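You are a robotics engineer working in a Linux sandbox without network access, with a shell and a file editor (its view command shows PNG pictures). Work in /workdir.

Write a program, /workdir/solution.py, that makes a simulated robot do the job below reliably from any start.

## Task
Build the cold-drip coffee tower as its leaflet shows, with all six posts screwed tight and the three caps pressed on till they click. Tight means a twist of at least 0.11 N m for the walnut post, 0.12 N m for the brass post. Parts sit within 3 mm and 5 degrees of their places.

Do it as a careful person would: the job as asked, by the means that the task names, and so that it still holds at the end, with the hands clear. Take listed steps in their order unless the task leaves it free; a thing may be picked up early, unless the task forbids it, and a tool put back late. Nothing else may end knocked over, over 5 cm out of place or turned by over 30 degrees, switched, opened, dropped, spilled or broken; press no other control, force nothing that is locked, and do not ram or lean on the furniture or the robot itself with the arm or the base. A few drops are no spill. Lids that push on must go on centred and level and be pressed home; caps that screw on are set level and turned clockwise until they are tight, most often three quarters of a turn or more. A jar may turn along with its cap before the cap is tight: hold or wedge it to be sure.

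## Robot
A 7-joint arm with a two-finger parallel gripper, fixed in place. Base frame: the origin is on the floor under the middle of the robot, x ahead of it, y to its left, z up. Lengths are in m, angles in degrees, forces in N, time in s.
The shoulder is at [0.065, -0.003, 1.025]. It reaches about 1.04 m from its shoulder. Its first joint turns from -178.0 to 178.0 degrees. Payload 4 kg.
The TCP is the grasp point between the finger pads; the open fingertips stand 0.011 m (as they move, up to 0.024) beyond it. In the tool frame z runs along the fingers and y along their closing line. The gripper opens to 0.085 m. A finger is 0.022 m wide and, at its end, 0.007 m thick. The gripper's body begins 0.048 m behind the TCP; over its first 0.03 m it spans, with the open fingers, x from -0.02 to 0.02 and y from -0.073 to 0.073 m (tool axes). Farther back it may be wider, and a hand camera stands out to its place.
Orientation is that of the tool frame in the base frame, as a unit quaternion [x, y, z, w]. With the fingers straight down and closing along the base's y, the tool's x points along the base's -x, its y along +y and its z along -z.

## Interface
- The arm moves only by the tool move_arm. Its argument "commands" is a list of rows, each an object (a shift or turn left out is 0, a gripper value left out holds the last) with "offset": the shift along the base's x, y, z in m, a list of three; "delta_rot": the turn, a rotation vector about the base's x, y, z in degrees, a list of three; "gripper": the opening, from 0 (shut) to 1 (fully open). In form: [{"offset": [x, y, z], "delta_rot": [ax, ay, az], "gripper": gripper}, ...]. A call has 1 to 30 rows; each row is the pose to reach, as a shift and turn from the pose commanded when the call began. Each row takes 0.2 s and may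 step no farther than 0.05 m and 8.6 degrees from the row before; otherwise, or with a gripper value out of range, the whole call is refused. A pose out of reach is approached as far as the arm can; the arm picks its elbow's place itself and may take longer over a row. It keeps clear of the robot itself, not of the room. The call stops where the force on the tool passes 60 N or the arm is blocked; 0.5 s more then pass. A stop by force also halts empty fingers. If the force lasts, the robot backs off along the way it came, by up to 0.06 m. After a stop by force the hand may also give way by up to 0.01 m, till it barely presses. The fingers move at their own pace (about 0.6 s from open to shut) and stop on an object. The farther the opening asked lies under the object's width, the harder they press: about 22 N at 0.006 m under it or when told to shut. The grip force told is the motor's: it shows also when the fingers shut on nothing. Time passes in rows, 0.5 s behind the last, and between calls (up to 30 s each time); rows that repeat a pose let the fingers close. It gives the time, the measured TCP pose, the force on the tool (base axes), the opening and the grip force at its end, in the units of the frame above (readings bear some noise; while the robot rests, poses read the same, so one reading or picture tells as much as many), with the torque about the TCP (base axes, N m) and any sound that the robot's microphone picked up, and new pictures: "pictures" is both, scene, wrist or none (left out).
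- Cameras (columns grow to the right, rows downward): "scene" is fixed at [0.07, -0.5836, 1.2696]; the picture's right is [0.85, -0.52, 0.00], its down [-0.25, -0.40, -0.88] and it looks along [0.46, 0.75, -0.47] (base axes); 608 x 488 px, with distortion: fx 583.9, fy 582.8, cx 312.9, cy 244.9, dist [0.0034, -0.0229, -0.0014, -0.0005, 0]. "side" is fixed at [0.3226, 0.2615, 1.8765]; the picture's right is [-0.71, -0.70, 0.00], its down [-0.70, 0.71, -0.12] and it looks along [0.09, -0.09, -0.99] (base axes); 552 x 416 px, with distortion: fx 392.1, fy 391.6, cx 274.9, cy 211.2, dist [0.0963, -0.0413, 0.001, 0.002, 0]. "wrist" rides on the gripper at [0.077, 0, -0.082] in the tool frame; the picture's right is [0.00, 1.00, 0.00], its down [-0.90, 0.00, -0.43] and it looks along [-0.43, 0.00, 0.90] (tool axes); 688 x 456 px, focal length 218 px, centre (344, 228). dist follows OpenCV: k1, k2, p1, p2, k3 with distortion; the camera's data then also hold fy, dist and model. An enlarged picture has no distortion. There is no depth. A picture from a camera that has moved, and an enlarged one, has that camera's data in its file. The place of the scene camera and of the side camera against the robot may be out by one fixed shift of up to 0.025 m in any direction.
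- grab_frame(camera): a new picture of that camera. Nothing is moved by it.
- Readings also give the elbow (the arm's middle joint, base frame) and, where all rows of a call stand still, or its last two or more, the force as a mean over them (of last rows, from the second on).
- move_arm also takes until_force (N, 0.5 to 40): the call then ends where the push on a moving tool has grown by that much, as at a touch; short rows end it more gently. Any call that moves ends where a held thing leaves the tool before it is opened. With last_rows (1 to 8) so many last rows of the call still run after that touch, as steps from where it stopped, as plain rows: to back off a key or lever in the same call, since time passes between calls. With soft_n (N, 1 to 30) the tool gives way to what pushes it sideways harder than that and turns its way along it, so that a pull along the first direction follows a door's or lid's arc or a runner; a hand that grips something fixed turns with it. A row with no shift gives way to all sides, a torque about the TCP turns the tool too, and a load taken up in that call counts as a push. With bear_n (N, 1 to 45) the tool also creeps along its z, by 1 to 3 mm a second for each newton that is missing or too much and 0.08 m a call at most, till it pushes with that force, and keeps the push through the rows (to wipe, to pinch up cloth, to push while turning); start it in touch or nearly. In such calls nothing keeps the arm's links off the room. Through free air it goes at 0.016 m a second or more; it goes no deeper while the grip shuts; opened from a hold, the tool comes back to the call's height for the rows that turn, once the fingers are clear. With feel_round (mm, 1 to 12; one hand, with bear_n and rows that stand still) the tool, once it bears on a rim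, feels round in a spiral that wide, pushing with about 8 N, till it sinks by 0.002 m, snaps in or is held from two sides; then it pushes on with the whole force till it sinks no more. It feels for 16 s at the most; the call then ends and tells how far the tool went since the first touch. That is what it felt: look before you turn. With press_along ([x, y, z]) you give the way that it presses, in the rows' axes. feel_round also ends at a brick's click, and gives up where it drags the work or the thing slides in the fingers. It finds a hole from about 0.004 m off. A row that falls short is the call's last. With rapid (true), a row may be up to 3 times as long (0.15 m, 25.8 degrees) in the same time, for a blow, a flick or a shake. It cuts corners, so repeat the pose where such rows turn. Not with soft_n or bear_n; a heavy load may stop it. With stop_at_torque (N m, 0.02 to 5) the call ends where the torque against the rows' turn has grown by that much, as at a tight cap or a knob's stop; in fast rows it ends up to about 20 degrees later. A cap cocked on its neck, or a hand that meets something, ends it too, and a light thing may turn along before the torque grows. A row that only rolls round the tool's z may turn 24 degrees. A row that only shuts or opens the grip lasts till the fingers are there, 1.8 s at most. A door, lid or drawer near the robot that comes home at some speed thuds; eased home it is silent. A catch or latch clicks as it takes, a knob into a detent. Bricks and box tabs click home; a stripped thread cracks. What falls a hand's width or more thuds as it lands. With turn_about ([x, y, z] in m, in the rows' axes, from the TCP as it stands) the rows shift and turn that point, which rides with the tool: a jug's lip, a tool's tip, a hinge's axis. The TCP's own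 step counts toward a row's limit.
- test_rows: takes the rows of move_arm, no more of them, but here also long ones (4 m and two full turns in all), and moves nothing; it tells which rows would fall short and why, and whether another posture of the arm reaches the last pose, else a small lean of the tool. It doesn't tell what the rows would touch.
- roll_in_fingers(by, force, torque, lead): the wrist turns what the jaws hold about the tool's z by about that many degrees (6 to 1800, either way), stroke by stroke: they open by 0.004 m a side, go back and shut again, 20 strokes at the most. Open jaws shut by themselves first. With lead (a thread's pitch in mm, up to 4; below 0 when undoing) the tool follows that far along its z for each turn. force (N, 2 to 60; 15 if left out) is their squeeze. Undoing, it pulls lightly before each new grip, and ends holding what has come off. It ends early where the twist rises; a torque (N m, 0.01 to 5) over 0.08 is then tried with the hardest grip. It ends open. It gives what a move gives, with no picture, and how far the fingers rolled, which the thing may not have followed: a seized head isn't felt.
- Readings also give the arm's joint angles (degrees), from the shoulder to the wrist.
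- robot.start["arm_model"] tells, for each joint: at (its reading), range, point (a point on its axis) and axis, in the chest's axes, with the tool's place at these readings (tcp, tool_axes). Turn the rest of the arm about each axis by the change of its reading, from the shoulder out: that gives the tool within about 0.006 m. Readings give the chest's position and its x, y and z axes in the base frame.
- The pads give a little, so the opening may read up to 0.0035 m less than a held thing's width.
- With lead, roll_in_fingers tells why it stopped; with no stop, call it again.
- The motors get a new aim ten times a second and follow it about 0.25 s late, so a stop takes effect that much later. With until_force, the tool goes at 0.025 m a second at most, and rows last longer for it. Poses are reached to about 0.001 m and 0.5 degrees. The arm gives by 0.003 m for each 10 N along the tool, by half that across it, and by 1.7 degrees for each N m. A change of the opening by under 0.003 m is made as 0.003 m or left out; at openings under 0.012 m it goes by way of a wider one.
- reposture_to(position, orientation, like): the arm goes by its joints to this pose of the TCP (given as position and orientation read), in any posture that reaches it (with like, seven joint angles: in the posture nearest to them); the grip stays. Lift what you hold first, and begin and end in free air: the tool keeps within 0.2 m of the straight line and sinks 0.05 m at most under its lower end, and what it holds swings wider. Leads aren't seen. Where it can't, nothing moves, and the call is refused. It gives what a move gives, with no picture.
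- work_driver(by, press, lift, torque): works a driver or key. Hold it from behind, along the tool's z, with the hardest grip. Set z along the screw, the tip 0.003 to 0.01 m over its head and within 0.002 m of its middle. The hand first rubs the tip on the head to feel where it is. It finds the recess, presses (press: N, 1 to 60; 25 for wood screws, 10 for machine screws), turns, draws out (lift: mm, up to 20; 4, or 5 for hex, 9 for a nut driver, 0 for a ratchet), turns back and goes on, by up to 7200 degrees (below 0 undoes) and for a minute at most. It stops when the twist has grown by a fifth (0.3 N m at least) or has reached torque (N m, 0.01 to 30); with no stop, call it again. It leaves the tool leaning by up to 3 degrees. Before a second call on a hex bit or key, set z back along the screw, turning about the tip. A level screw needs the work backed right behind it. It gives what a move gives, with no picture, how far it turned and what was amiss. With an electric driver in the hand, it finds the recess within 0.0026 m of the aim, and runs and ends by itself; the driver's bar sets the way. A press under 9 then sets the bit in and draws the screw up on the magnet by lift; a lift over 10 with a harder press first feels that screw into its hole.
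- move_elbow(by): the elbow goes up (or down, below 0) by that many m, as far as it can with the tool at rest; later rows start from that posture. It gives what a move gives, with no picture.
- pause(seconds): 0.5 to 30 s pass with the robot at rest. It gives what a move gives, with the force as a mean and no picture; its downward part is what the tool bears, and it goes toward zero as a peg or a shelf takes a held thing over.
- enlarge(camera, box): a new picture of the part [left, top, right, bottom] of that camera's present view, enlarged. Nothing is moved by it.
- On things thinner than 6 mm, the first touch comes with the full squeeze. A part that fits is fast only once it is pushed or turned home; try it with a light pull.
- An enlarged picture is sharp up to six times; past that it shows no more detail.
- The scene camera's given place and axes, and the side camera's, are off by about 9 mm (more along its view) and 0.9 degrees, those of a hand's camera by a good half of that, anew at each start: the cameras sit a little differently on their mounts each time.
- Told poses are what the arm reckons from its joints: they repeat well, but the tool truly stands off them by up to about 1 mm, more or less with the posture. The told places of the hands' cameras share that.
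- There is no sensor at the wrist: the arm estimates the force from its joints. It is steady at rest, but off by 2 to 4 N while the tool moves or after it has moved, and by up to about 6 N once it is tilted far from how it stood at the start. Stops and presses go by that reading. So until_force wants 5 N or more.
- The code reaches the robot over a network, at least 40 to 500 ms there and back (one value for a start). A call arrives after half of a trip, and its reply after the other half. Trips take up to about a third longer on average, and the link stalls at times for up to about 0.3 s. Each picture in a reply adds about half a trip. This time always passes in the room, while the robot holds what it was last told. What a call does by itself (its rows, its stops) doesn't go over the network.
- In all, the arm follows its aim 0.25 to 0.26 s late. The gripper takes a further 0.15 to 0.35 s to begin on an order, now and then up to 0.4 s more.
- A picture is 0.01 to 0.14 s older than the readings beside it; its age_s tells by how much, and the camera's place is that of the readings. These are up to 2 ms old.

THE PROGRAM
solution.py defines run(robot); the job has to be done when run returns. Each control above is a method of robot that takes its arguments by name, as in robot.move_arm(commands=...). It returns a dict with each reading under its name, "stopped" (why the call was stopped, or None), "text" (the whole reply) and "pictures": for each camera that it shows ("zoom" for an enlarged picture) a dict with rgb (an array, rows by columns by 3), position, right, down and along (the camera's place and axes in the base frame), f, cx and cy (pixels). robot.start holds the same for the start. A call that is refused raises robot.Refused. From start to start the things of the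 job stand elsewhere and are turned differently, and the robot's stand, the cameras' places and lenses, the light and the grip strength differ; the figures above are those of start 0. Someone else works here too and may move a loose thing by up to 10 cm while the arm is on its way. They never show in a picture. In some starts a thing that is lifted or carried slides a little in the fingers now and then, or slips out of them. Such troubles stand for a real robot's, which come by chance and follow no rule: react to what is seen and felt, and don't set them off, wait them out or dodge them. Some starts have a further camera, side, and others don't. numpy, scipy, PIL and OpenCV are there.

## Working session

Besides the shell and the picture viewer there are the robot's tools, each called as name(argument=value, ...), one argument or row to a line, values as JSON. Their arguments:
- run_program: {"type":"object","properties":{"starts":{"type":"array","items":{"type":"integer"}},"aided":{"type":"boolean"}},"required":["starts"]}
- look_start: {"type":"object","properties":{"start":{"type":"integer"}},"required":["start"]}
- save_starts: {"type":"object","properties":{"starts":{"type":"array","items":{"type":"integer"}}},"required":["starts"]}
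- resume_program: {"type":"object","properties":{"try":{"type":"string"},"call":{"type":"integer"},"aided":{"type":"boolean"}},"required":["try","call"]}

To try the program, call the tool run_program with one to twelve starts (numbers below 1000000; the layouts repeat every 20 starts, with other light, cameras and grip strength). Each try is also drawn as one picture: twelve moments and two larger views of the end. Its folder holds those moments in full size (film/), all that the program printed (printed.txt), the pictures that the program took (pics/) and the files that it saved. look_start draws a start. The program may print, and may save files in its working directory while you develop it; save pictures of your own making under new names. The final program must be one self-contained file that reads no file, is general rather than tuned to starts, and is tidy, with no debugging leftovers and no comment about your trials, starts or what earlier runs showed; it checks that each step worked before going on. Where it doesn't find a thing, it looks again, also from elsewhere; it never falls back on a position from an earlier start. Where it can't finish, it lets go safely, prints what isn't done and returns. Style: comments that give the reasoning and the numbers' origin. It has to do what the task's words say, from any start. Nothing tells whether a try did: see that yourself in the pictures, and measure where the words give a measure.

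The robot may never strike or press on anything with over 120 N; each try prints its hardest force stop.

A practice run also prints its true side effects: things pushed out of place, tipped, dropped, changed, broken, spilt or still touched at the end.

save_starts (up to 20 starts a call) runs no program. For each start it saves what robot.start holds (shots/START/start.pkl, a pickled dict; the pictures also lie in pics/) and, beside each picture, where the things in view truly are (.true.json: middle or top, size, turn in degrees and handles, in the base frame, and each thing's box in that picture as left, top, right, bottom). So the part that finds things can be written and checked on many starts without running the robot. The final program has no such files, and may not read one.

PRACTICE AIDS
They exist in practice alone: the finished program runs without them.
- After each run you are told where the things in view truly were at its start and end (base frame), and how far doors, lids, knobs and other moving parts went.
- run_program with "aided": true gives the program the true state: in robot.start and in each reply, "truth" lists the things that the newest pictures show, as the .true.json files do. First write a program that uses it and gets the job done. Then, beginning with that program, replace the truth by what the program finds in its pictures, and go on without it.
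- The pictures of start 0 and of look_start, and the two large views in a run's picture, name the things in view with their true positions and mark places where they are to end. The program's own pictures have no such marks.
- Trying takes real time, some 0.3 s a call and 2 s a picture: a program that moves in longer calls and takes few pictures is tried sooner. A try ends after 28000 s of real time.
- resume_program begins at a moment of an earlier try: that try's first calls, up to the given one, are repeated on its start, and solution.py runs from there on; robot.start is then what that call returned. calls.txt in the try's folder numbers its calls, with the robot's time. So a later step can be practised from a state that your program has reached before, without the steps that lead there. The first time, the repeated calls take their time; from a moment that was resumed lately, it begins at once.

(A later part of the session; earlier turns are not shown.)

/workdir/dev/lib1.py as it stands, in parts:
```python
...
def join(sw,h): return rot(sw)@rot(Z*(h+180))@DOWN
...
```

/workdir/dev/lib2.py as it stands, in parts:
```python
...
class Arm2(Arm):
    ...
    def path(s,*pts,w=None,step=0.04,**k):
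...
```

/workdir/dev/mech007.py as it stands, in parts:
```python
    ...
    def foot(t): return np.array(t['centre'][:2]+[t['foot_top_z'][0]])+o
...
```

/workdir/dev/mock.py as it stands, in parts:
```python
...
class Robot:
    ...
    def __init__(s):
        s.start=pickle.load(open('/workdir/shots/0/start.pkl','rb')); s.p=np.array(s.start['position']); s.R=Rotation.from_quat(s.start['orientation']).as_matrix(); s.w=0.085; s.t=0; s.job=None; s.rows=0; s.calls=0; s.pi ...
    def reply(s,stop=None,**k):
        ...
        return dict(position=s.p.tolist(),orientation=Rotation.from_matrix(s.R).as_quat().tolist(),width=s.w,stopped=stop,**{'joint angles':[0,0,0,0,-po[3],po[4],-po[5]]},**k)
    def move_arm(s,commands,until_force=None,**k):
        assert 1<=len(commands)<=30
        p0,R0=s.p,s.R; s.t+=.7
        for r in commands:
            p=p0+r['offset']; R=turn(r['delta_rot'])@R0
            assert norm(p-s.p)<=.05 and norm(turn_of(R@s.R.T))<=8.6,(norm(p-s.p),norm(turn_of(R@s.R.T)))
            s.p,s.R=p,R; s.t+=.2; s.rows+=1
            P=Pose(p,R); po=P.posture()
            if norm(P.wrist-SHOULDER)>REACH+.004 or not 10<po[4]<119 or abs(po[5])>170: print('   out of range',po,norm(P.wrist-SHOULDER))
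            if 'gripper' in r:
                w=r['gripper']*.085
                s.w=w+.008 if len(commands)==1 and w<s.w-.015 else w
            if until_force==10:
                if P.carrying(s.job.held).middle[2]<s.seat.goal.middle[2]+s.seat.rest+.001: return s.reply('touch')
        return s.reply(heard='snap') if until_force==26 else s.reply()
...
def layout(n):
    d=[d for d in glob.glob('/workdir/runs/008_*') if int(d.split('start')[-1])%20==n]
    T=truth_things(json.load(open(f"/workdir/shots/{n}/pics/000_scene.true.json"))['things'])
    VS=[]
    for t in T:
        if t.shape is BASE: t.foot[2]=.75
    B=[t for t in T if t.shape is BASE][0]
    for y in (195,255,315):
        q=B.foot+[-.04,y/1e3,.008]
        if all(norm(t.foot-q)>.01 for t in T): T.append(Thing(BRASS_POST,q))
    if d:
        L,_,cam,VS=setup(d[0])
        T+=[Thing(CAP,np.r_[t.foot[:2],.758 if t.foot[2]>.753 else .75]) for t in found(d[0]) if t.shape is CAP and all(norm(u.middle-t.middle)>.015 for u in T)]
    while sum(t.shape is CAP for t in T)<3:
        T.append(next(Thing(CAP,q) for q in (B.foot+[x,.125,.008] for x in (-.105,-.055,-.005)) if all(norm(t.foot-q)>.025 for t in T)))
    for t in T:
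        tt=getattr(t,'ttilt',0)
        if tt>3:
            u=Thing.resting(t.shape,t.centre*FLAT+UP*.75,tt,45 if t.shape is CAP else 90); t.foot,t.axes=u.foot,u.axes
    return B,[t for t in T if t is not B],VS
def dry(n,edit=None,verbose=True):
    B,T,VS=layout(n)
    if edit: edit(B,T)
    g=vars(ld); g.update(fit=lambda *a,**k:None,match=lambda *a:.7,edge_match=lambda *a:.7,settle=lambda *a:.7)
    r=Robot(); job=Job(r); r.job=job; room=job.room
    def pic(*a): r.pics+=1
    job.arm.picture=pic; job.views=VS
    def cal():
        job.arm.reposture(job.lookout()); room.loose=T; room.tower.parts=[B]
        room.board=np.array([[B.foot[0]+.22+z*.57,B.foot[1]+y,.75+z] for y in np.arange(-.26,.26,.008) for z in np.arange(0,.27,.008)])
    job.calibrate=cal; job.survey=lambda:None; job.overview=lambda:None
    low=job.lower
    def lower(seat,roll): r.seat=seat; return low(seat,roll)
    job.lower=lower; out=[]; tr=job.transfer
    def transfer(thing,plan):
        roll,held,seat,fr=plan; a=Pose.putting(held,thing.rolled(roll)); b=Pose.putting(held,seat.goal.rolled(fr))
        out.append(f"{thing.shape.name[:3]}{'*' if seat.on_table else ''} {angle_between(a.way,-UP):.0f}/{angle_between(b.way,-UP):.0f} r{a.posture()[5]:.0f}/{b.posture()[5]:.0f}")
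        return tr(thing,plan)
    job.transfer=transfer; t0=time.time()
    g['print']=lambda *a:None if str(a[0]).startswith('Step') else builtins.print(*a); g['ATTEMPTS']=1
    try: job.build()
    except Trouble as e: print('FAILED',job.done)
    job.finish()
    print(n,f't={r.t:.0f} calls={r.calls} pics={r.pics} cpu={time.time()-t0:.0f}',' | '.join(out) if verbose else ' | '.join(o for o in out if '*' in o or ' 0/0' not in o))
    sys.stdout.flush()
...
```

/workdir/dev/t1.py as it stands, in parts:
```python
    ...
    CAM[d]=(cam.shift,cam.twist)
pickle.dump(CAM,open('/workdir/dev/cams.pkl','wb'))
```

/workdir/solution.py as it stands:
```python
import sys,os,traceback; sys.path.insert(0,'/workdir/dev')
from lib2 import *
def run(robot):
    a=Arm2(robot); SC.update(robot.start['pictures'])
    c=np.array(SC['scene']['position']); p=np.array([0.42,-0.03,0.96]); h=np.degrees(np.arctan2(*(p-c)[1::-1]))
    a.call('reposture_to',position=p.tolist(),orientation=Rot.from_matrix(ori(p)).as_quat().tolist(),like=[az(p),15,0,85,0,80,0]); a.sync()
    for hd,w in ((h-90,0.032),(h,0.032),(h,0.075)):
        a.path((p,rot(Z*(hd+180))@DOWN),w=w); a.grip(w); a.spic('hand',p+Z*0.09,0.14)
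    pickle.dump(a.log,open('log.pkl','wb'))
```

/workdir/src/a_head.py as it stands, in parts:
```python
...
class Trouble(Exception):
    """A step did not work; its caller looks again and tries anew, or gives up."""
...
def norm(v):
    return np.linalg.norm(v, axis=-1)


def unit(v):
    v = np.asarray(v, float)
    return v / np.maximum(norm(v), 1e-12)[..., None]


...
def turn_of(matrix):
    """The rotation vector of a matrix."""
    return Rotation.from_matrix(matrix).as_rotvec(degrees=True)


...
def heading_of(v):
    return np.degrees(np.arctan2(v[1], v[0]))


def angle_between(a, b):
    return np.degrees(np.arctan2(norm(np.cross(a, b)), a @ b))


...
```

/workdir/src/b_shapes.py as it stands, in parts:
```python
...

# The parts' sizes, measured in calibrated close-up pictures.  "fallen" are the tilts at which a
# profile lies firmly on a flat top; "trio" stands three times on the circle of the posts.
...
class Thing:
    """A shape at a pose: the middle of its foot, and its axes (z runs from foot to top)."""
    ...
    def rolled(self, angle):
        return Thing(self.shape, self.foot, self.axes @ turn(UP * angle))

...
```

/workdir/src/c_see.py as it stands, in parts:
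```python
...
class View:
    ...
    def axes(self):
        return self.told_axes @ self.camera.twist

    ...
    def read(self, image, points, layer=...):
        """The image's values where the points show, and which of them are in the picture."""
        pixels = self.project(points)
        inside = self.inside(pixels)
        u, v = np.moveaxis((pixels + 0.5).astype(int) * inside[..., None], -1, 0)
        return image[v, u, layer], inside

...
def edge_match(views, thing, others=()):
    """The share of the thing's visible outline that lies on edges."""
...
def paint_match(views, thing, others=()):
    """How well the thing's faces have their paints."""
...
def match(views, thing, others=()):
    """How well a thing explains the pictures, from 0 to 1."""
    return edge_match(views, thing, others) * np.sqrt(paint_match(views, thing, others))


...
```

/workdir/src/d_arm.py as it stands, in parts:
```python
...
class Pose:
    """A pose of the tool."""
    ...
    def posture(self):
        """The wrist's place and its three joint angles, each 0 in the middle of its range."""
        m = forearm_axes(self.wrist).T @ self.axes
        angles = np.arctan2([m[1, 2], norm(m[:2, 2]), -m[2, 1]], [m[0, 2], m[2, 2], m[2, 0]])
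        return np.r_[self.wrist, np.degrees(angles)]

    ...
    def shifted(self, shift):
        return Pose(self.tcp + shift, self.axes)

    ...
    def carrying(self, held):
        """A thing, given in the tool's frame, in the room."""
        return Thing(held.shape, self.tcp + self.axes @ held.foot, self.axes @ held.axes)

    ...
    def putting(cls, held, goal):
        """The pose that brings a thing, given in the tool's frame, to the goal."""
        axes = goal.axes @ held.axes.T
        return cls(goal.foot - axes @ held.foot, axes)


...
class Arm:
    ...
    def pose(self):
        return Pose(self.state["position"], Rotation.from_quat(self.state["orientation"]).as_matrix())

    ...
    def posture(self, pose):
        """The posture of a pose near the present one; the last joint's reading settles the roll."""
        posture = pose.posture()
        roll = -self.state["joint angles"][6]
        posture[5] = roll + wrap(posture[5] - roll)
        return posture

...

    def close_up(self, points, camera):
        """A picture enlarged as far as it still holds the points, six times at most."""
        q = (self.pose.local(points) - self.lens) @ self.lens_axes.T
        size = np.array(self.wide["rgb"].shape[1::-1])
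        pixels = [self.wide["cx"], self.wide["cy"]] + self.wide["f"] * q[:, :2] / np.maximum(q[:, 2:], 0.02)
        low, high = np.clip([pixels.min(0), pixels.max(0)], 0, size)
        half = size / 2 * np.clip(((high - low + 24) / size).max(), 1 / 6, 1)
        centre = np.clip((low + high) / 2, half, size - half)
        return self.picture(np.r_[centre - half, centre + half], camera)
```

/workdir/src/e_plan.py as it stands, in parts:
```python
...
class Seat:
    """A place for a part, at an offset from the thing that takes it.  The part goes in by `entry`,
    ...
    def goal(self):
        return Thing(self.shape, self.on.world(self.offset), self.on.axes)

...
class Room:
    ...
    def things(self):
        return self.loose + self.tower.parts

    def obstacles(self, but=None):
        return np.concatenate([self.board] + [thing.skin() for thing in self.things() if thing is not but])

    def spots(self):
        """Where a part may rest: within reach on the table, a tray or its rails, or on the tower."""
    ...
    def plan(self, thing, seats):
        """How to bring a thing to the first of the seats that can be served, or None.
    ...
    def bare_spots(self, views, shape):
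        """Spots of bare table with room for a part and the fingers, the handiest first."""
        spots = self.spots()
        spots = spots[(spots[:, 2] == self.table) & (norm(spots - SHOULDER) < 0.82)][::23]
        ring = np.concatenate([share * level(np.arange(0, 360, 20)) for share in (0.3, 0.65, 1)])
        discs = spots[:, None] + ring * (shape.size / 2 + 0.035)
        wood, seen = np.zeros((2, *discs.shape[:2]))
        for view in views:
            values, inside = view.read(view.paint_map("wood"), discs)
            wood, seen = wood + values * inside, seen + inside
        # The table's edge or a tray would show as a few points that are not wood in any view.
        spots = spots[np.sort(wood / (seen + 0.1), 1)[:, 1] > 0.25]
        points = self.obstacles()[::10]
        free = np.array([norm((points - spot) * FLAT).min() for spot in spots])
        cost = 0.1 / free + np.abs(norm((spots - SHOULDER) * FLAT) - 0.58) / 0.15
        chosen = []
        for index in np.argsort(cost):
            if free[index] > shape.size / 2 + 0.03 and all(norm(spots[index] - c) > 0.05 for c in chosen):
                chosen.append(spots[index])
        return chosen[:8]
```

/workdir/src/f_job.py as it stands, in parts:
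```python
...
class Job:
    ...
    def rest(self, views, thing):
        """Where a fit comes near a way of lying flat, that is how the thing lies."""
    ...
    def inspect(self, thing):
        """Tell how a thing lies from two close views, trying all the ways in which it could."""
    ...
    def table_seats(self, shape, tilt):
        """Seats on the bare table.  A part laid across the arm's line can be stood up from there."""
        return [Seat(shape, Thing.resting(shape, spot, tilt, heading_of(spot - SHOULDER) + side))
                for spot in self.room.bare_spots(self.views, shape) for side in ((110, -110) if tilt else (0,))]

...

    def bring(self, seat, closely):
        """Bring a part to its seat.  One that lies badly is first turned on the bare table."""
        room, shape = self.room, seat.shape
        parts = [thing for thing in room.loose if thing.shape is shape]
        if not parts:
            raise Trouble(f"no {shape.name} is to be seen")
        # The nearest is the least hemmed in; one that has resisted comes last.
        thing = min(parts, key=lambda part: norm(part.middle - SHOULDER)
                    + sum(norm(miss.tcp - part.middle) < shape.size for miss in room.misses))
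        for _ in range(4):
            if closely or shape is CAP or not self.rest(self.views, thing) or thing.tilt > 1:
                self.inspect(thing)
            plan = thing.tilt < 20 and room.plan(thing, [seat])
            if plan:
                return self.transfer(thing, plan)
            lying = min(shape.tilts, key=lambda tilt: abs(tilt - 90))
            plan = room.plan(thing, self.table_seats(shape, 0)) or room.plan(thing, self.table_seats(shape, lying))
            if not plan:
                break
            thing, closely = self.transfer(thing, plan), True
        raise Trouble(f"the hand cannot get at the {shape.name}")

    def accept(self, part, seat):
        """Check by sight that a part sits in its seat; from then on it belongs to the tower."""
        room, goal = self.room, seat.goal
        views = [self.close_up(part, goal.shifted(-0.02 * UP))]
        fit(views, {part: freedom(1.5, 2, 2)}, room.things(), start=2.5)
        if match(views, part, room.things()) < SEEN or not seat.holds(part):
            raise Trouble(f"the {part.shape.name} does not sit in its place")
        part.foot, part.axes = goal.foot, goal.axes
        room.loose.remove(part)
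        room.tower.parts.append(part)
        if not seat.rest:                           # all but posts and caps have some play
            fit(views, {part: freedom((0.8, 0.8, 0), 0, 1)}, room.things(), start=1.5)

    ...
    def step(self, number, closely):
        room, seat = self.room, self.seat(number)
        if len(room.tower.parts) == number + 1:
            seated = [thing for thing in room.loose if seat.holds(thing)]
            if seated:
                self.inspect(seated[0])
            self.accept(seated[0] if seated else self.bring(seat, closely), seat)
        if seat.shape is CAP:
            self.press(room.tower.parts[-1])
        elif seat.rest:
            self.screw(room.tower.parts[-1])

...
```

View /workdir/pics/a.png

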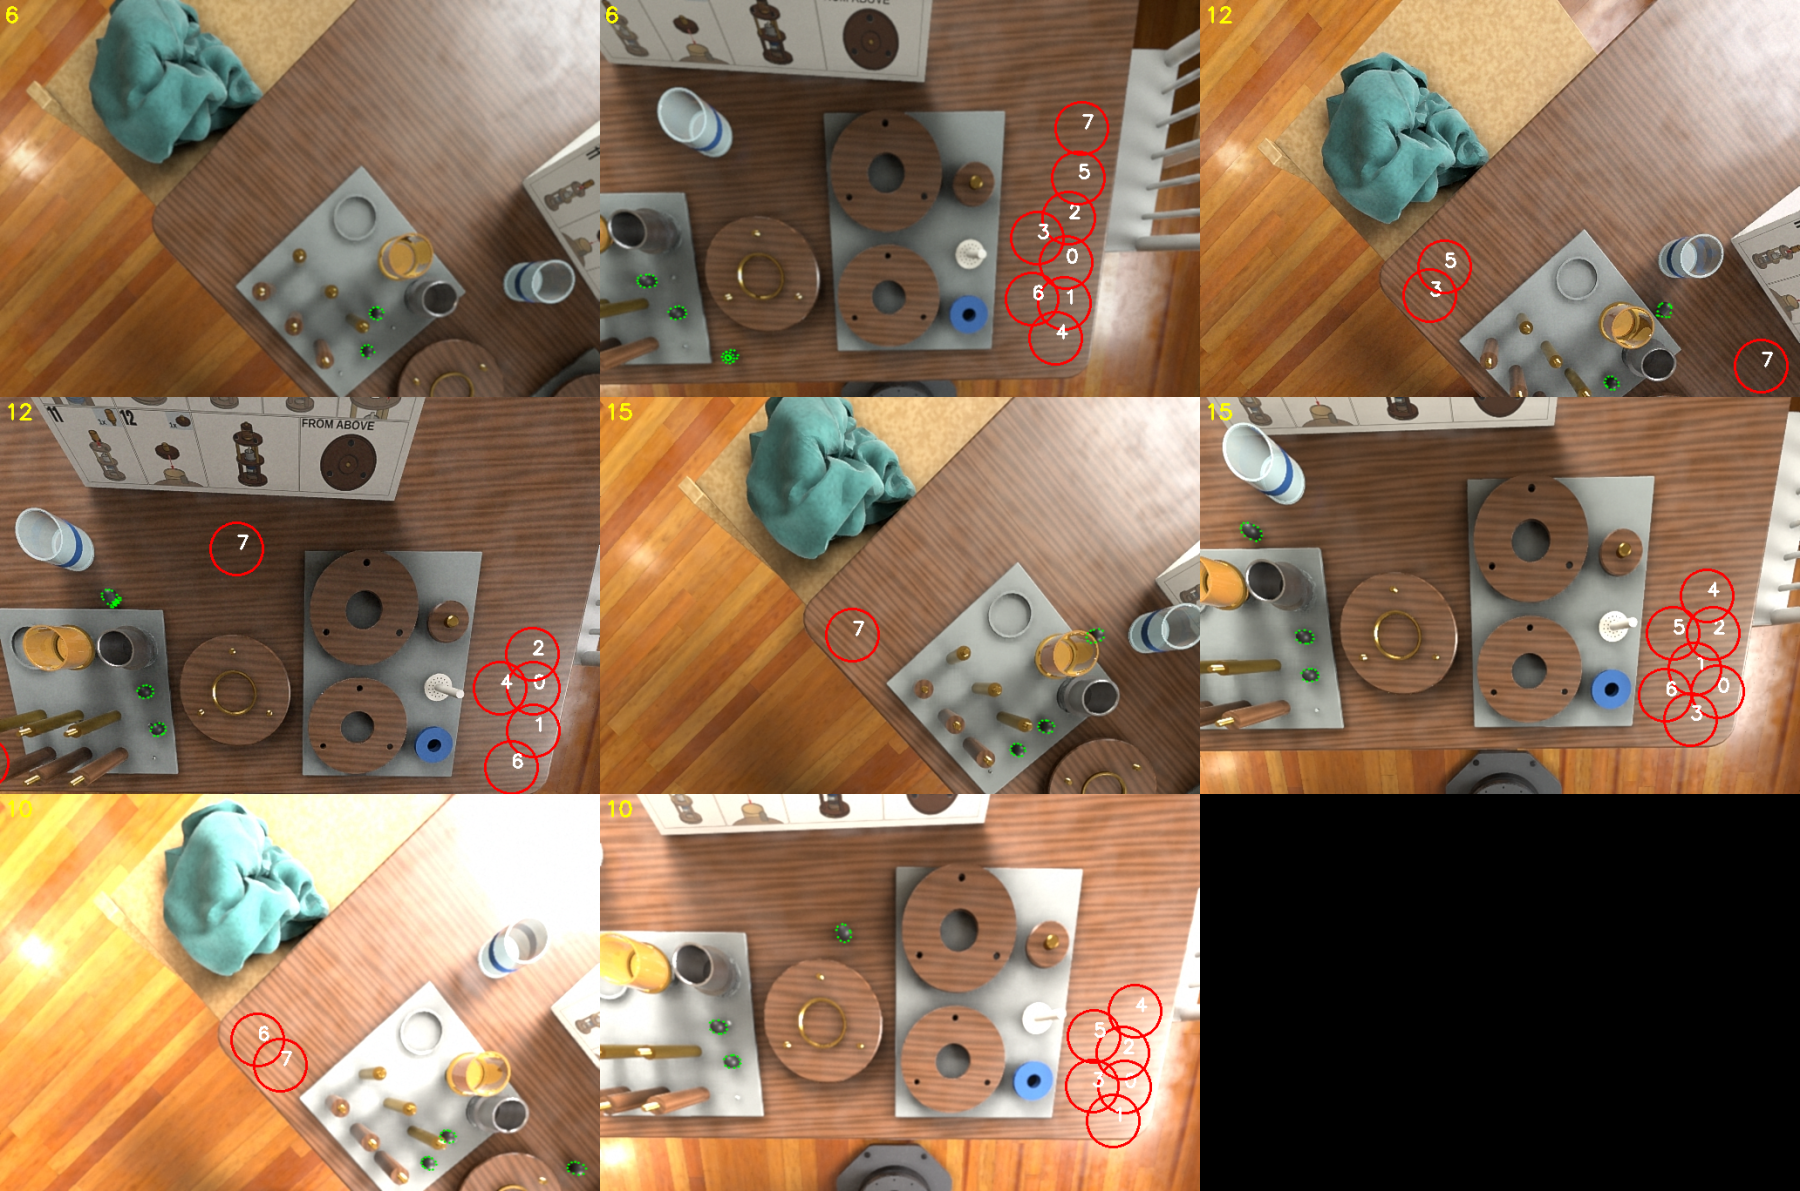

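```bash
cd /workdir/dev && cat > /tmp/q.py <<'E'
import sys; sys.path.insert(0,'/workdir/dev')
from mock import *
B,T,VS=layout(int(sys.argv[1])); r=Robot(); job=Job(r); room=job.room; room.tower.parts=[B]
room.board=np.array([[B.foot[0]+.22+z*.57,B.foot[1]+y,.75+z] for y in np.arange(-.26,.26,.008) for z in np.arange(0,.27,.008)])
for i in range(12): room.tower.parts.append(job.seat(i).goal)
seat=job.seat(12); print(B.foot)
for x in (.2,.17,.14,.12,.1,.05,-.1,-.12):
    row=[]
    for y in (.12,.08,.04,0,-.04,-.08,-.12):
        if np.hypot(x,y)<.096: row.append('   '); continue
        c=Thing(CAP,B.foot+[x,y,0]); room.loose=[c]; p=room.plan(c,[seat])
        row.append(f'{angle_between(Pose.putting(p[1],c.rolled(p[0])).way,-UP):3.0f}' if p else '  X')
    print(f'{x:5}',' '.join(row),flush=True)
E
export OMP_NUM_THREADS=1 OPENBLAS_NUM_THREADS=1; (timeout 570 python /tmp/q.py 10 > /tmp/a.txt 2>&1 & timeout 570 python /tmp/q.py 13 > /tmp/b.txt 2>&1; wait; paste /tmp/a.txt /tmp/b.txt)
```

```text
[0.62 0.1  0.75]	[0.52 0.25 0.75]
  0.2  18  12  12  12  12  12  12	  0.2  12  12  12  12  12  12  12
 0.17  12   6   6   6   6   6   6	 0.17   6   0   0   0   0   0   0
 0.14   6   6   0   0   0   0   0	 0.14   0   0   6   6   6   0   0
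 0.12   0   0   X   X  12   0   0	 0.12   0   6  12  12  12   6   0
  0.1   0  18   X   X   X  12   0	  0.1   0  12   X   X  18  12   0
 0.05  12                      12	 0.05  12                      12
 -0.1   0  12  18   X  24  12   0	 -0.1   0  12  18  24  24  12   6
-0.12   0   0  12  18  12   0   0	-0.12   0   6  12  12  12   6   0
```

```bash
cd /workdir && df -h . | tail -1; ls runs/007_start5 runs/007_start5/pics | head -30; ls runs/007_start5/pics/*.png | wc -l; python - <<'E'
s=open('/workdir/src/e_plan.py').read()
a=s.index("        points = self.obstacles()[::10]")
s=s[:a]+'''        points, chosen = self.obstacles()[::10], []
        border = cv2.convexHull(spots[:, :2].astype(np.float32))

        def room_at(spot):
            return norm((points - spot) * FLAT).min()

        def cost(spot):             # far from things and from the edge, and where the arm is nimble
            inside = cv2.pointPolygonTest(border, spot[:2], True)
            return 0.1 / room_at(spot) + 0.04 / (inside + 0.02) + abs(norm((spot - SHOULDER) * FLAT) - 0.55) / 0.12

        for spot in sorted((spot for spot in spots if room_at(spot) > shape.size / 2 + 0.03), key=cost):
            if all(norm(spot - other) > 0.05 for other in chosen):
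                chosen.append(spot)
        return chosen[:8]
'''
s=s.replace("spots = spots[(spots[:, 2] == self.table) & (norm(spots - SHOULDER) < 0.82)][::23]","spots = spots[spots[:, 2] == self.table][::23]")
open('/workdir/src/e_plan.py','w').write(s)
s=open('/workdir/src/f_job.py').read()
a=s.index("    def bring(self, seat, closely):"); b=s.index("    def accept(self, part, seat):")
s=s[:a]+'''    def shift_aside(self, thing):
        """Stand a loose thing on the bare table, or lay it there so that it can be stood up next.
        The result is the thing in its new place, or None if the hand cannot get at it."""
        for tilt in sorted(thing.shape.tilts, key=lambda tilt: abs(tilt - 90) * bool(tilt) - (not tilt))[:2]:
            plan = self.room.plan(thing, self.table_seats(thing.shape, tilt))
            if plan:
                return self.transfer(thing, plan)
        return None

    def make_way(self):
        """Close behind the finished tower the hand could not get at a part, so it is moved early."""
        middle = self.room.tower.middle
        for thing in list(self.room.loose):
            away = (thing.middle - middle) * FLAT
            if norm(away) < 0.135 and away @ unit((middle - SHOULDER) * FLAT) > 0.09:
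                self.inspect(thing)
                self.shift_aside(thing)

    def bring(self, seat, closely):
        """Bring a part to its seat, after turning it or clearing its neighbour away if need be."""
        room, shape = self.room, seat.shape
        parts = [thing for thing in room.loose if thing.shape is shape]
        if not parts:
            raise Trouble(f"no {shape.name} is to be seen")
        # The nearest is the least hemmed in; one that has resisted comes last.
        thing = min(parts, key=lambda part: norm(part.middle - SHOULDER)
                    + sum(norm(miss.tcp - part.middle) < shape.size for miss in room.misses))
        for _ in range(5):
            if closely or shape is CAP or not self.rest(self.views, thing) or thing.tilt > 1:
                self.inspect(thing)
            plan = thing.tilt < 20 and room.plan(thing, [seat])
            if plan:
                return self.transfer(thing, plan)
            moved, closely = self.shift_aside(thing), True
            near = [other for other in room.loose if other is not thing and norm(other.middle - thing.middle) < 0.2]
            if moved:
                thing = moved
            elif not any(map(self.shift_aside, sorted(near, key=lambda other: -other.shape.height))):
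                break
        raise Trouble(f"the hand cannot get at the {shape.name}")

'''+s[b:]
s=s.replace('''        room, seat = self.room, self.seat(number)
        if len(room.tower.parts) == number + 1:
''','''        room, seat = self.room, self.seat(number)
        if len(room.tower.parts) == number + 1:
            if seat.shape is LID:
                self.make_way()
''')
open('/workdir/src/f_job.py','w').write(s)
E
cd dev; sed -i 's/45 if t.shape is CAP else 90/20 if t.shape is CAP else 90/' mock.py
export OMP_NUM_THREADS=1 OPENBLAS_NUM_THREADS=1; (timeout 570 python mock.py 10 12 > /tmp/a.txt 2>&1 & timeout 570 python mock.py 15 6 > /tmp/b.txt 2>&1; wait; cat /tmp/a.txt /tmp/b.txt)
```

```text
/dev/vda        252G  2.3G   79G   3% /
runs/007_start5:
calls.txt
film
film.png
log.pkl
pics
printed.txt
solution.py

runs/007_start5/pics:
000_scene.json
000_scene.png
000_side.json
000_side.png
000_wrist.json
000_wrist.png
003_zoom.json
003_zoom.png
005_zoom.json
005_zoom.png
008_zoom.json
008_zoom.png
010_zoom.json
010_zoom.png
013_zoom.json
013_zoom.png
015_zoom.json
015_zoom.png
016_zoom.json
016_zoom.png
72
10 t=485 calls=214 pics=79 cpu=49 bea 36/36 r-4/-123 | cap* 0/0 r6/0
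12 t=528 calls=228 pics=84 cpu=64 bea 6/6 r-4/-3 | cap 6/6 r-38/-4 | cap 6/6 r-55/-10 | cap* 6/6 r5/-101 | cap* 36/54 r-50/-124
15 t=496 calls=216 pics=79 cpu=61 bea 24/24 r9/42 | cap 6/6 r-58/-9 | jar* 6/6 r1/-0 | cap 12/12 r-4/13
6 t=521 calls=226 pics=84 cpu=49 bea 12/12 r6/9 | cap* 42/48 r-18/-139 | cap* 36/54 r-51/-126 | cap 6/6 r8/2 | jar 6/6 r7/-9
```

```bash
cd /workdir && cat > dev/z_debug.py <<'E'

# ============ development logging (not part of the final program)
import pickle as _pk, time as _time, traceback as _tb, sys as _sys, builtins as _bi
np.set_printoptions(suppress=True, linewidth=200, precision=1)
_LOG = open('dbg.txt', 'w'); _V = []; _J = []; _N = [0]; _T0 = _time.time(); _TRUTH = []
def _log(*a): _bi.print(*a, file=_LOG, flush=True)
def print(*a):
    t = f"[{_N[0]} t={_J[0].arm.state['time']:.0f} rt={_time.time()-_T0:.0f}]"; _log('##', t, *a)
    if not str(a[0]).startswith('Step'): _bi.print(t, *a)
def _d(t): return f"{t.shape.name}@{t.foot*1e3} tilt {t.tilt:.1f} h{heading_of(t.axis):.0f}"
def _state(job):
    tt = lambda t: (t.shape.name, t.foot.copy(), t.axes.copy())
    r = job.room
    return dict(loose=[tt(t) for t in r.loose], tower=[tt(t) for t in r.tower.parts], held=job.held and tt(job.held), table=r.table, board=r.board,
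                cam=(job.camera.shift, job.camera.twist, job.camera.gain), done=job.done)
def _flush():
    for v in _V:
        if 'after' not in v: v['after'] = _state(_J[0])
_call = Arm.call
def _c(self, control, **k):
    _flush(); _N[0] += 1
    try: return _call(self, control, **k)
    finally:
        s = self.state; ex = {a: s[a] for a in ('heard', 'fingers rolled', 'strokes') if s.get(a)}
        kk = {a: b for a, b in k.items() if a not in ('commands', 'position', 'orientation', 'like')}
        _log(f"  {_N[0]} {control[:6]} {len(k.get('commands', []))} {kk or ''} t={s['time']:.0f} p={np.array(s['position'])*1e3} e={(self.pose.tcp-self.aim.tcp)*1e3} F={np.array(s['force'])} w={s['width']*1e3:.1f} j={np.round(s['joint angles']).astype(int)} {ex or ''} {str(s['stopped'] or '')[:90]}")
Arm.call = _c
_pic = Arm.picture
def _p(self, box, camera):
    _N[0] += 1; v = _pic(self, box, camera); f = _sys._getframe(1)
    while f.f_code.co_name == 'close_up': f = f.f_back
    _V.append(dict(n=_N[0], tag=f.f_code.co_name, pic=dict(f=v.focal, cx=v.centre[0] + .5, cy=v.centre[1] + .5, position=v.told_eye, right=v.told_axes[:, 0], down=v.told_axes[:, 1], along=v.told_axes[:, 2]),
                   tcp=self.pose.tcp, axes=self.pose.axes, w=self.opening, before=_state(_J[0])))
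    _LASTV[:] = [v]; return v
_LASTV = []
Arm.picture = _p
def _wrap(cls, name, after, before=lambda *a: None):
    f = getattr(cls, name)
    def g(self, *a):
        b = before(self, *a); r = None
        try:
            r = f(self, *a); return r
        finally:
            try: after(self, b, r, *a)
            except Exception: _log(_tb.format_exc())
    setattr(cls, name, g)
_init = Job.__init__
def _i(self, robot): _init(self, robot); _J.append(self)
Job.__init__ = _i
_wrap(Job, 'calibrate', lambda s, b, r: _log('calibrated', s.camera.shift*1e3, np.radians(turn_of(s.camera.twist))*1e3, s.room.table*1e3, s.camera.gain*10))
_wrap(Job, 'survey', lambda s, b, r: _log('survey board', len(s.room.board), 'tower', s.room.tower.parts and (_d(s.room.tower.parts[0]), round(heading_of(s.room.tower.parts[0].axes[:, 0]), 1), round(edge_match(s.views, s.room.tower, s.room.loose), 2)), *[f"\n     {_d(t)} {match(s.views, t, s.room.things()):.2f}" for t in s.room.loose]))
_wrap(Job, 'confirm', lambda s, b, r, v, t: _log(f'confirm {_N[0]}', _d(t), f"m={match(v, t, s.room.things()):.2f} e={edge_match(v, t, s.room.things()):.2f}"))
def _sb(s, seat, sl): return s.held.shifted(), seat.goal.foot, heading_of(s.room.tower.parts[0].axes[:, 0])
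def _sa(s, b, r, seat, sl):
    part = s.arm.pose.carrying(s.held)
    _log(f'sight {_N[0]} held moved', (s.held.foot-b[0].foot)*1e3, turn_of(s.held.axes@b[0].axes.T), 'goal', seat.goal.foot*1e3, 'moved', (seat.goal.foot-b[1])*1e3, f"yaw {heading_of(s.room.tower.parts[0].axes[:, 0]):.1f} e={edge_match(_LASTV, part, s.room.things()):.2f} p={paint_match(_LASTV, part, s.room.things()):.2f} tower={edge_match(_LASTV, s.room.tower, [part]):.2f}")
_wrap(Job, 'sight', _sa, _sb)
_wrap(Job, 'lower', lambda s, b, r, seat, roll: s.held and _log('LOWERED', seat.shape.name, 'foot off', (s.arm.pose.carrying(s.held).foot-seat.goal.foot)*1e3, f'tilt {s.arm.pose.carrying(s.held).tilt:.1f}'))
_holds = Seat.holds
def _h(self, t):
    if _sys._getframe(1).f_code.co_name == 'accept': _log(f'accept {_N[0]}', t.shape.name, (t.middle-self.goal.middle)*1e3, f'tilt {t.tilt:.1f} m={match(_LASTV, t, _J[0].room.things()):.2f}')
    return _holds(self, t)
Seat.holds = _h
def _tb4(s, thing, plan):
    roll, held, seat, fr = plan; a = Pose.putting(held, thing.rolled(roll)); b = Pose.putting(held, seat.goal.rolled(fr))
    _log('TRANSFER', _d(thing), '->', _d(seat.goal), f"lean {angle_between(a.way,-UP):.0f}/{angle_between(b.way,-UP):.0f}", a.posture()[3:], b.posture()[3:])
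_wrap(Job, 'transfer', lambda *a: None, _tb4)
_run = run
def run(robot):
    try: _run(robot)
    except Exception: _log(_tb.format_exc()); _bi.print(_tb.format_exc()[-900:])
    _flush(); _pk.dump(_V, open('views.pkl', 'wb'))
E
cat > dev/mk.sh <<'E'
#!/bin/sh
# mk.sh            -> final solution.py ; mk.sh d [extra.py] -> with development logging
cd /workdir; cat src/[a-y]_*.py > solution.py
[ -n "$1" ] && cat dev/z_debug.py >> solution.py
[ -n "$2" ] && cat "$2" >> solution.py
python -m py_compile solution.py && wc -l solution.py
E
chmod +x dev/mk.sh; cat > /tmp/x.py <<'E'
LEAFLET_ALL=LEAFLET
_step=Job.step
def _s(self,number,closely):
    if number==3: raise SystemError('enough')
    return _step(self,number,closely)
Job.step=_s
E
dev/mk.sh d /tmp/x.py
```

```text
1664 solution.py
```

run_program(
  starts=[40,41,50,48],
)

```text
start 40: the program ran to its end; ended at 396 s after 128 calls; force stops 0; side effects: none; picture: runs/010_start40/film.png
truly, at the start (base frame, m): tower base middle [0.52, 0.2, 0.767], turned -90.0 degrees; ring shelf middle [0.468, 0.01, 0.771], turned -90.0 degrees; ring shelf middle [0.64, 0.01, 0.771], turned -90.0 degrees; blue-banded beaker middle [0.521, 0.634, 0.785], turned 168.0 degrees; beaker lid middle [0.44, -0.113, 0.766], turned -90.0 degrees; steel filter cup middle [0.585, 0.345, 0.793], turned -90.0 degrees; drip screen middle [0.53, -0.113, 0.799], turned -90.0 degrees; amber water jar middle [0.585, 0.42, 0.805], turned -90.0 degrees; jar lid middle [0.397, -0.201, 0.766], turned -18.0 degrees; walnut post middle [0.415, 0.515, 0.823], turned -90.0 degrees; brass post middle [0.48, 0.515, 0.819], turned -90.0 degrees; post cap middle [0.672, 0.278, 0.76], turned -72.0 degrees; walnut post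 middle [0.415, 0.455, 0.823], turned -90.0 degrees; brass post middle [0.48, 0.455, 0.819], turned -90.0 degrees; post cap middle [0.505, 0.356, 0.768], turned -28.0 degrees; walnut post middle [0.415, 0.395, 0.823], turned -90.0 degrees
truly, at the end (base frame, m): tower base middle [0.52, 0.199, 0.767], turned -90.0 degrees; ring shelf middle [0.468, 0.01, 0.771], turned -90.0 degrees; ring shelf middle [0.64, 0.01, 0.771], turned -90.0 degrees; blue-banded beaker middle [0.521, 0.2, 0.807], turned 135.0 degrees; beaker lid middle [0.522, 0.199, 0.843], turned -91.0 degrees; steel filter cup middle [0.585, 0.345, 0.793], turned -90.0 degrees; drip screen middle [0.53, -0.113, 0.799], turned -90.0 degrees; amber water jar middle [0.585, 0.42, 0.805], turned -90.0 degrees; jar lid middle [0.397, -0.201, 0.766], turned -18.0 degrees; walnut post middle [0.415, 0.515, 0.823], turned -90.0 degrees; brass post middle [0.48, 0.515, 0.819], turned -90.0 degrees; post cap middle [0.672, 0.278, 0.76], turned -72.0 degrees; walnut post middle [0.415, 0.455, 0.823], turned -90.0 degrees; brass post middle [0.48, 0.455, 0.819], turned -90.0 degrees; post cap middle [0.505, 0.356, 0.768], turned -28.0 degrees; walnut post middle [0.581, 0.199, 0.837], turned -122.0 degrees
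[47 t=128 rt=230]   the fingers did not get hold of the beaker lid
[97 t=229 rt=411]   the walnut post does not sit in its place
Traceback (most recent call last):
  File "solution.py", line 1656, in run
    try: _run(robot)
         ~~~~^^^^^^^
  File "solution.py", line 1582, in run
    job.build()
    ~~~~~~~~~^^
  File "solution.py", line 1565, in build
    self.persist(functools.partial(self.step, number), self.recover)
    ~~~~~~~~~~~~^^^^^^^^^^^^^^^^^^^^^^^^^^^^^^^^^^^^^^^^^^^^^^^^^^^^
  File "solution.py", line 1555, in persist
    return action(attempt > 0)
  File "solution.py", line 1662, in _s
    if number==3: raise SystemError('enough')
                  ^^^^^^^^^^^^^^^^^^^^^^^^^^^
SystemError: enough

start 41: the program ran to its end; ended at 440 s after 123 calls; force stops 0; side effects: none; picture: runs/010_start41/film.png
truly, at the start (base frame, m): tower base middle [0.57, 0.25, 0.767], turned -90.0 degrees; ring shelf middle [0.518, 0.06, 0.771], turned -90.0 degrees; ring shelf middle [0.69, 0.06, 0.771], turned -90.0 degrees; blue-banded beaker middle [0.618, 0.681, 0.785], turned 13.0 degrees; beaker lid middle [0.49, -0.063, 0.766], turned -90.0 degrees; steel filter cup middle [0.635, 0.395, 0.793], turned -90.0 degrees; drip screen middle [0.58, -0.063, 0.799], turned -90.0 degrees; amber water jar middle [0.635, 0.47, 0.805], turned -90.0 degrees; jar lid middle [0.675, -0.063, 0.774], turned -90.0 degrees; walnut post middle [0.465, 0.565, 0.823], turned -90.0 degrees; brass post middle [0.53, 0.565, 0.819], turned -90.0 degrees; post cap middle [0.719, 0.228, 0.76], turned 79.0 degrees; walnut post middle [0.465, 0.505, 0.823], turned -90.0 degrees; brass post middle [0.53, 0.505, 0.819], turned -90.0 degrees; post cap middle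 [0.515, 0.39, 0.768], turned 0.0 degrees; walnut post middle [0.465, 0.445, 0.823], turned -90.0 degrees
truly, at the end (base frame, m): tower base middle [0.57, 0.25, 0.767], turned -90.0 degrees; ring shelf middle [0.518, 0.06, 0.771], turned -90.0 degrees; ring shelf middle [0.69, 0.06, 0.771], turned -90.0 degrees; blue-banded beaker middle [0.571, 0.25, 0.807], turned 73.0 degrees; beaker lid middle [0.572, 0.25, 0.843], turned -31.0 degrees; steel filter cup middle [0.635, 0.395, 0.793], turned -90.0 degrees; drip screen middle [0.58, -0.063, 0.799], turned -90.0 degrees; amber water jar middle [0.635, 0.47, 0.805], turned -90.0 degrees; jar lid middle [0.675, -0.063, 0.774], turned -90.0 degrees; walnut post middle [0.465, 0.565, 0.823], turned -90.0 degrees; brass post middle [0.53, 0.565, 0.819], turned -90.0 degrees; post cap middle [0.719, 0.228, 0.76], turned 79.0 degrees; walnut post middle [0.465, 0.505, 0.823], turned -90.0 degrees; brass post middle [0.53, 0.505, 0.819], turned -90.0 degrees; post cap middle [0.515, 0.39, 0.768], turned 0.0 degrees; walnut post middle [0.631, 0.25, 0.837], turned -114.0 degrees
[43 t=140 rt=250]   the beaker lid is not where it was seen
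[92 t=260 rt=451]   the walnut post does not sit in its place
Traceback (most recent call last):
  File "solution.py", line 1656, in run
    try: _run(robot)
         ~~~~^^^^^^^
  File "solution.py", line 1582, in run
    job.build()
    ~~~~~~~~~^^
  File "solution.py", line 1565, in build
    self.persist(functools.partial(self.step, number), self.recover)
    ~~~~~~~~~~~~^^^^^^^^^^^^^^^^^^^^^^^^^^^^^^^^^^^^^^^^^^^^^^^^^^^^
  File "solution.py", line 1555, in persist
    return action(attempt > 0)
  File "solution.py", line 1662, in _s
    if number==3: raise SystemError('enough')
                  ^^^^^^^^^^^^^^^^^^^^^^^^^^^
SystemError: enough

start 50: the program ran to its end; ended at 456 s after 156 calls; force stops 0; side effects: none; picture: runs/010_start50/film.png
truly, at the start (base frame, m): tower base middle [0.62, 0.1, 0.767], turned -90.0 degrees; ring shelf middle [0.568, -0.09, 0.771], turned -90.0 degrees; ring shelf middle [0.74, -0.09, 0.771], turned -90.0 degrees; blue-banded beaker middle [0.838, 0.413, 0.785], turned -169.0 degrees; beaker lid middle [0.54, -0.213, 0.766], turned -90.0 degrees; steel filter cup middle [0.685, 0.245, 0.793], turned -90.0 degrees; drip screen middle [0.63, -0.213, 0.799], turned -90.0 degrees; amber water jar middle [0.685, 0.32, 0.805], turned -90.0 degrees; jar lid middle [0.725, -0.213, 0.774], turned -90.0 degrees; walnut post middle [0.515, 0.415, 0.823], turned -90.0 degrees; brass post middle [0.58, 0.415, 0.819], turned -90.0 degrees; post cap middle [0.74, 0.068, 0.76], turned 144.0 degrees; walnut post middle [0.515, 0.355, 0.823], turned -90.0 degrees; brass post middle [0.58, 0.355, 0.819], turned -90.0 degrees; post cap middle [0.565, 0.24, 0.768], turned 0.0 degrees; walnut post middle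 [0.515, 0.295, 0.823], turned -90.0 degrees
truly, at the end (base frame, m): tower base middle [0.62, 0.1, 0.767], turned -90.0 degrees; ring shelf middle [0.568, -0.09, 0.771], turned -90.0 degrees; ring shelf middle [0.74, -0.09, 0.771], turned -90.0 degrees; blue-banded beaker middle [0.621, 0.1, 0.807], turned 104.0 degrees; beaker lid middle [0.622, 0.1, 0.843], turned -29.0 degrees; steel filter cup middle [0.685, 0.245, 0.793], turned -90.0 degrees; drip screen middle [0.63, -0.213, 0.799], turned -90.0 degrees; amber water jar middle [0.685, 0.32, 0.805], turned -91.0 degrees; jar lid middle [0.725, -0.213, 0.774], turned -90.0 degrees; walnut post middle [0.515, 0.415, 0.823], turned -90.0 degrees; brass post middle [0.58, 0.415, 0.819], turned -90.0 degrees; post cap middle [0.496, -0.317, 0.76], turned 114.0 degrees; walnut post middle [0.515, 0.355, 0.823], turned -90.0 degrees; brass post middle [0.58, 0.355, 0.819], turned -90.0 degrees; post cap middle [0.565, 0.24, 0.768], turned 0.0 degrees; walnut post middle [0.681, 0.1, 0.837], turned -122.0 degrees
[37 t=120 rt=213]   the tower is not where it was seen
[125 t=303 rt=549]   the walnut post does not sit in its place
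Traceback (most recent call last):
  File "solution.py", line 1656, in run
    try: _run(robot)
         ~~~~^^^^^^^
  File "solution.py", line 1582, in run
    job.build()
    ~~~~~~~~~^^
  File "solution.py", line 1565, in build
    self.persist(functools.partial(self.step, number), self.recover)
    ~~~~~~~~~~~~^^^^^^^^^^^^^^^^^^^^^^^^^^^^^^^^^^^^^^^^^^^^^^^^^^^^
  File "solution.py", line 1555, in persist
    return action(attempt > 0)
  File "solution.py", line 1662, in _s
    if number==3: raise SystemError('enough')
                  ^^^^^^^^^^^^^^^^^^^^^^^^^^^
SystemError: enough

start 48: the program ran to its end; ended at 506 s after 158 calls; force stops 0; side effects: none; picture: runs/010_start48/film.png
truly, at the start (base frame, m): tower base middle [0.57, 0.1, 0.767], turned -90.0 degrees; ring shelf middle [0.518, -0.09, 0.771], turned -90.0 degrees; ring shelf middle [0.69, -0.09, 0.771], turned -90.0 degrees; blue-banded beaker middle [0.605, 0.475, 0.79], turned 103.0 degrees; beaker lid middle [0.49, -0.213, 0.766], turned -90.0 degrees; steel filter cup middle [0.635, 0.245, 0.793], turned -90.0 degrees; drip screen middle [0.58, -0.213, 0.799], turned -90.0 degrees; amber water jar middle [0.635, 0.32, 0.805], turned -90.0 degrees; jar lid middle [0.761, 0.086, 0.766], turned 157.0 degrees; walnut post middle [0.465, 0.415, 0.823], turned -90.0 degrees; brass post middle [0.53, 0.415, 0.819], turned -90.0 degrees; post cap middle [0.723, 0.239, 0.76], turned -137.0 degrees; walnut post middle [0.465, 0.355, 0.823], turned -90.0 degrees; brass post middle [0.53, 0.355, 0.819], turned -90.0 degrees; post cap middle [0.515, 0.228, 0.768], turned 84.0 degrees; walnut post middle [0.465, 0.295, 0.823], turned -90.0 degrees
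truly, at the end (base frame, m): tower base middle [0.57, 0.1, 0.767], turned -90.0 degrees; ring shelf middle [0.518, -0.09, 0.771], turned -90.0 degrees; ring shelf middle [0.69, -0.09, 0.771], turned -90.0 degrees; blue-banded beaker middle [0.571, 0.1, 0.807], turned 87.0 degrees; beaker lid middle [0.573, 0.1, 0.843], turned -31.0 degrees; steel filter cup middle [0.635, 0.245, 0.793], turned -90.0 degrees; drip screen middle [0.58, -0.213, 0.799], turned -90.0 degrees; amber water jar middle [0.635, 0.32, 0.805], turned -90.0 degrees; jar lid middle [0.761, 0.086, 0.766], turned 157.0 degrees; walnut post middle [0.465, 0.415, 0.823], turned -90.0 degrees; brass post middle [0.53, 0.415, 0.819], turned -90.0 degrees; post cap middle [0.723, 0.239, 0.76], turned -137.0 degrees; walnut post middle [0.465, 0.355, 0.823], turned -90.0 degrees; brass post middle [0.53, 0.355, 0.819], turned -90.0 degrees; post cap middle [0.515, 0.228, 0.768], turned 84.0 degrees; walnut post middle [0.631, 0.099, 0.837], turned -129.0 degrees
[39 t=124 rt=206]   the fingers did not get hold of the beaker
[103 t=265 rt=498]   the walnut post does not sit in its place
[127 t=334 rt=625]   the walnut post does not sit in its place
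Traceback (most recent call last):
  File "solution.py", line 1656, in run
    try: _run(robot)
         ~~~~^^^^^^^
  File "solution.py", line 1582, in run
    job.build()
    ~~~~~~~~~^^
  File "solution.py", line 1565, in build
    self.persist(functools.partial(self.step, number), self.recover)
    ~~~~~~~~~~~~^^^^^^^^^^^^^^^^^^^^^^^^^^^^^^^^^^^^^^^^^^^^^^^^^^^^
  File "solution.py", line 1555, in persist
    return action(attempt > 0)
  File "solution.py", line 1662, in _s
    if number==3: raise SystemError('enough')
                  ^^^^^^^^^^^^^^^^^^^^^^^^^^^
SystemError: enough
```

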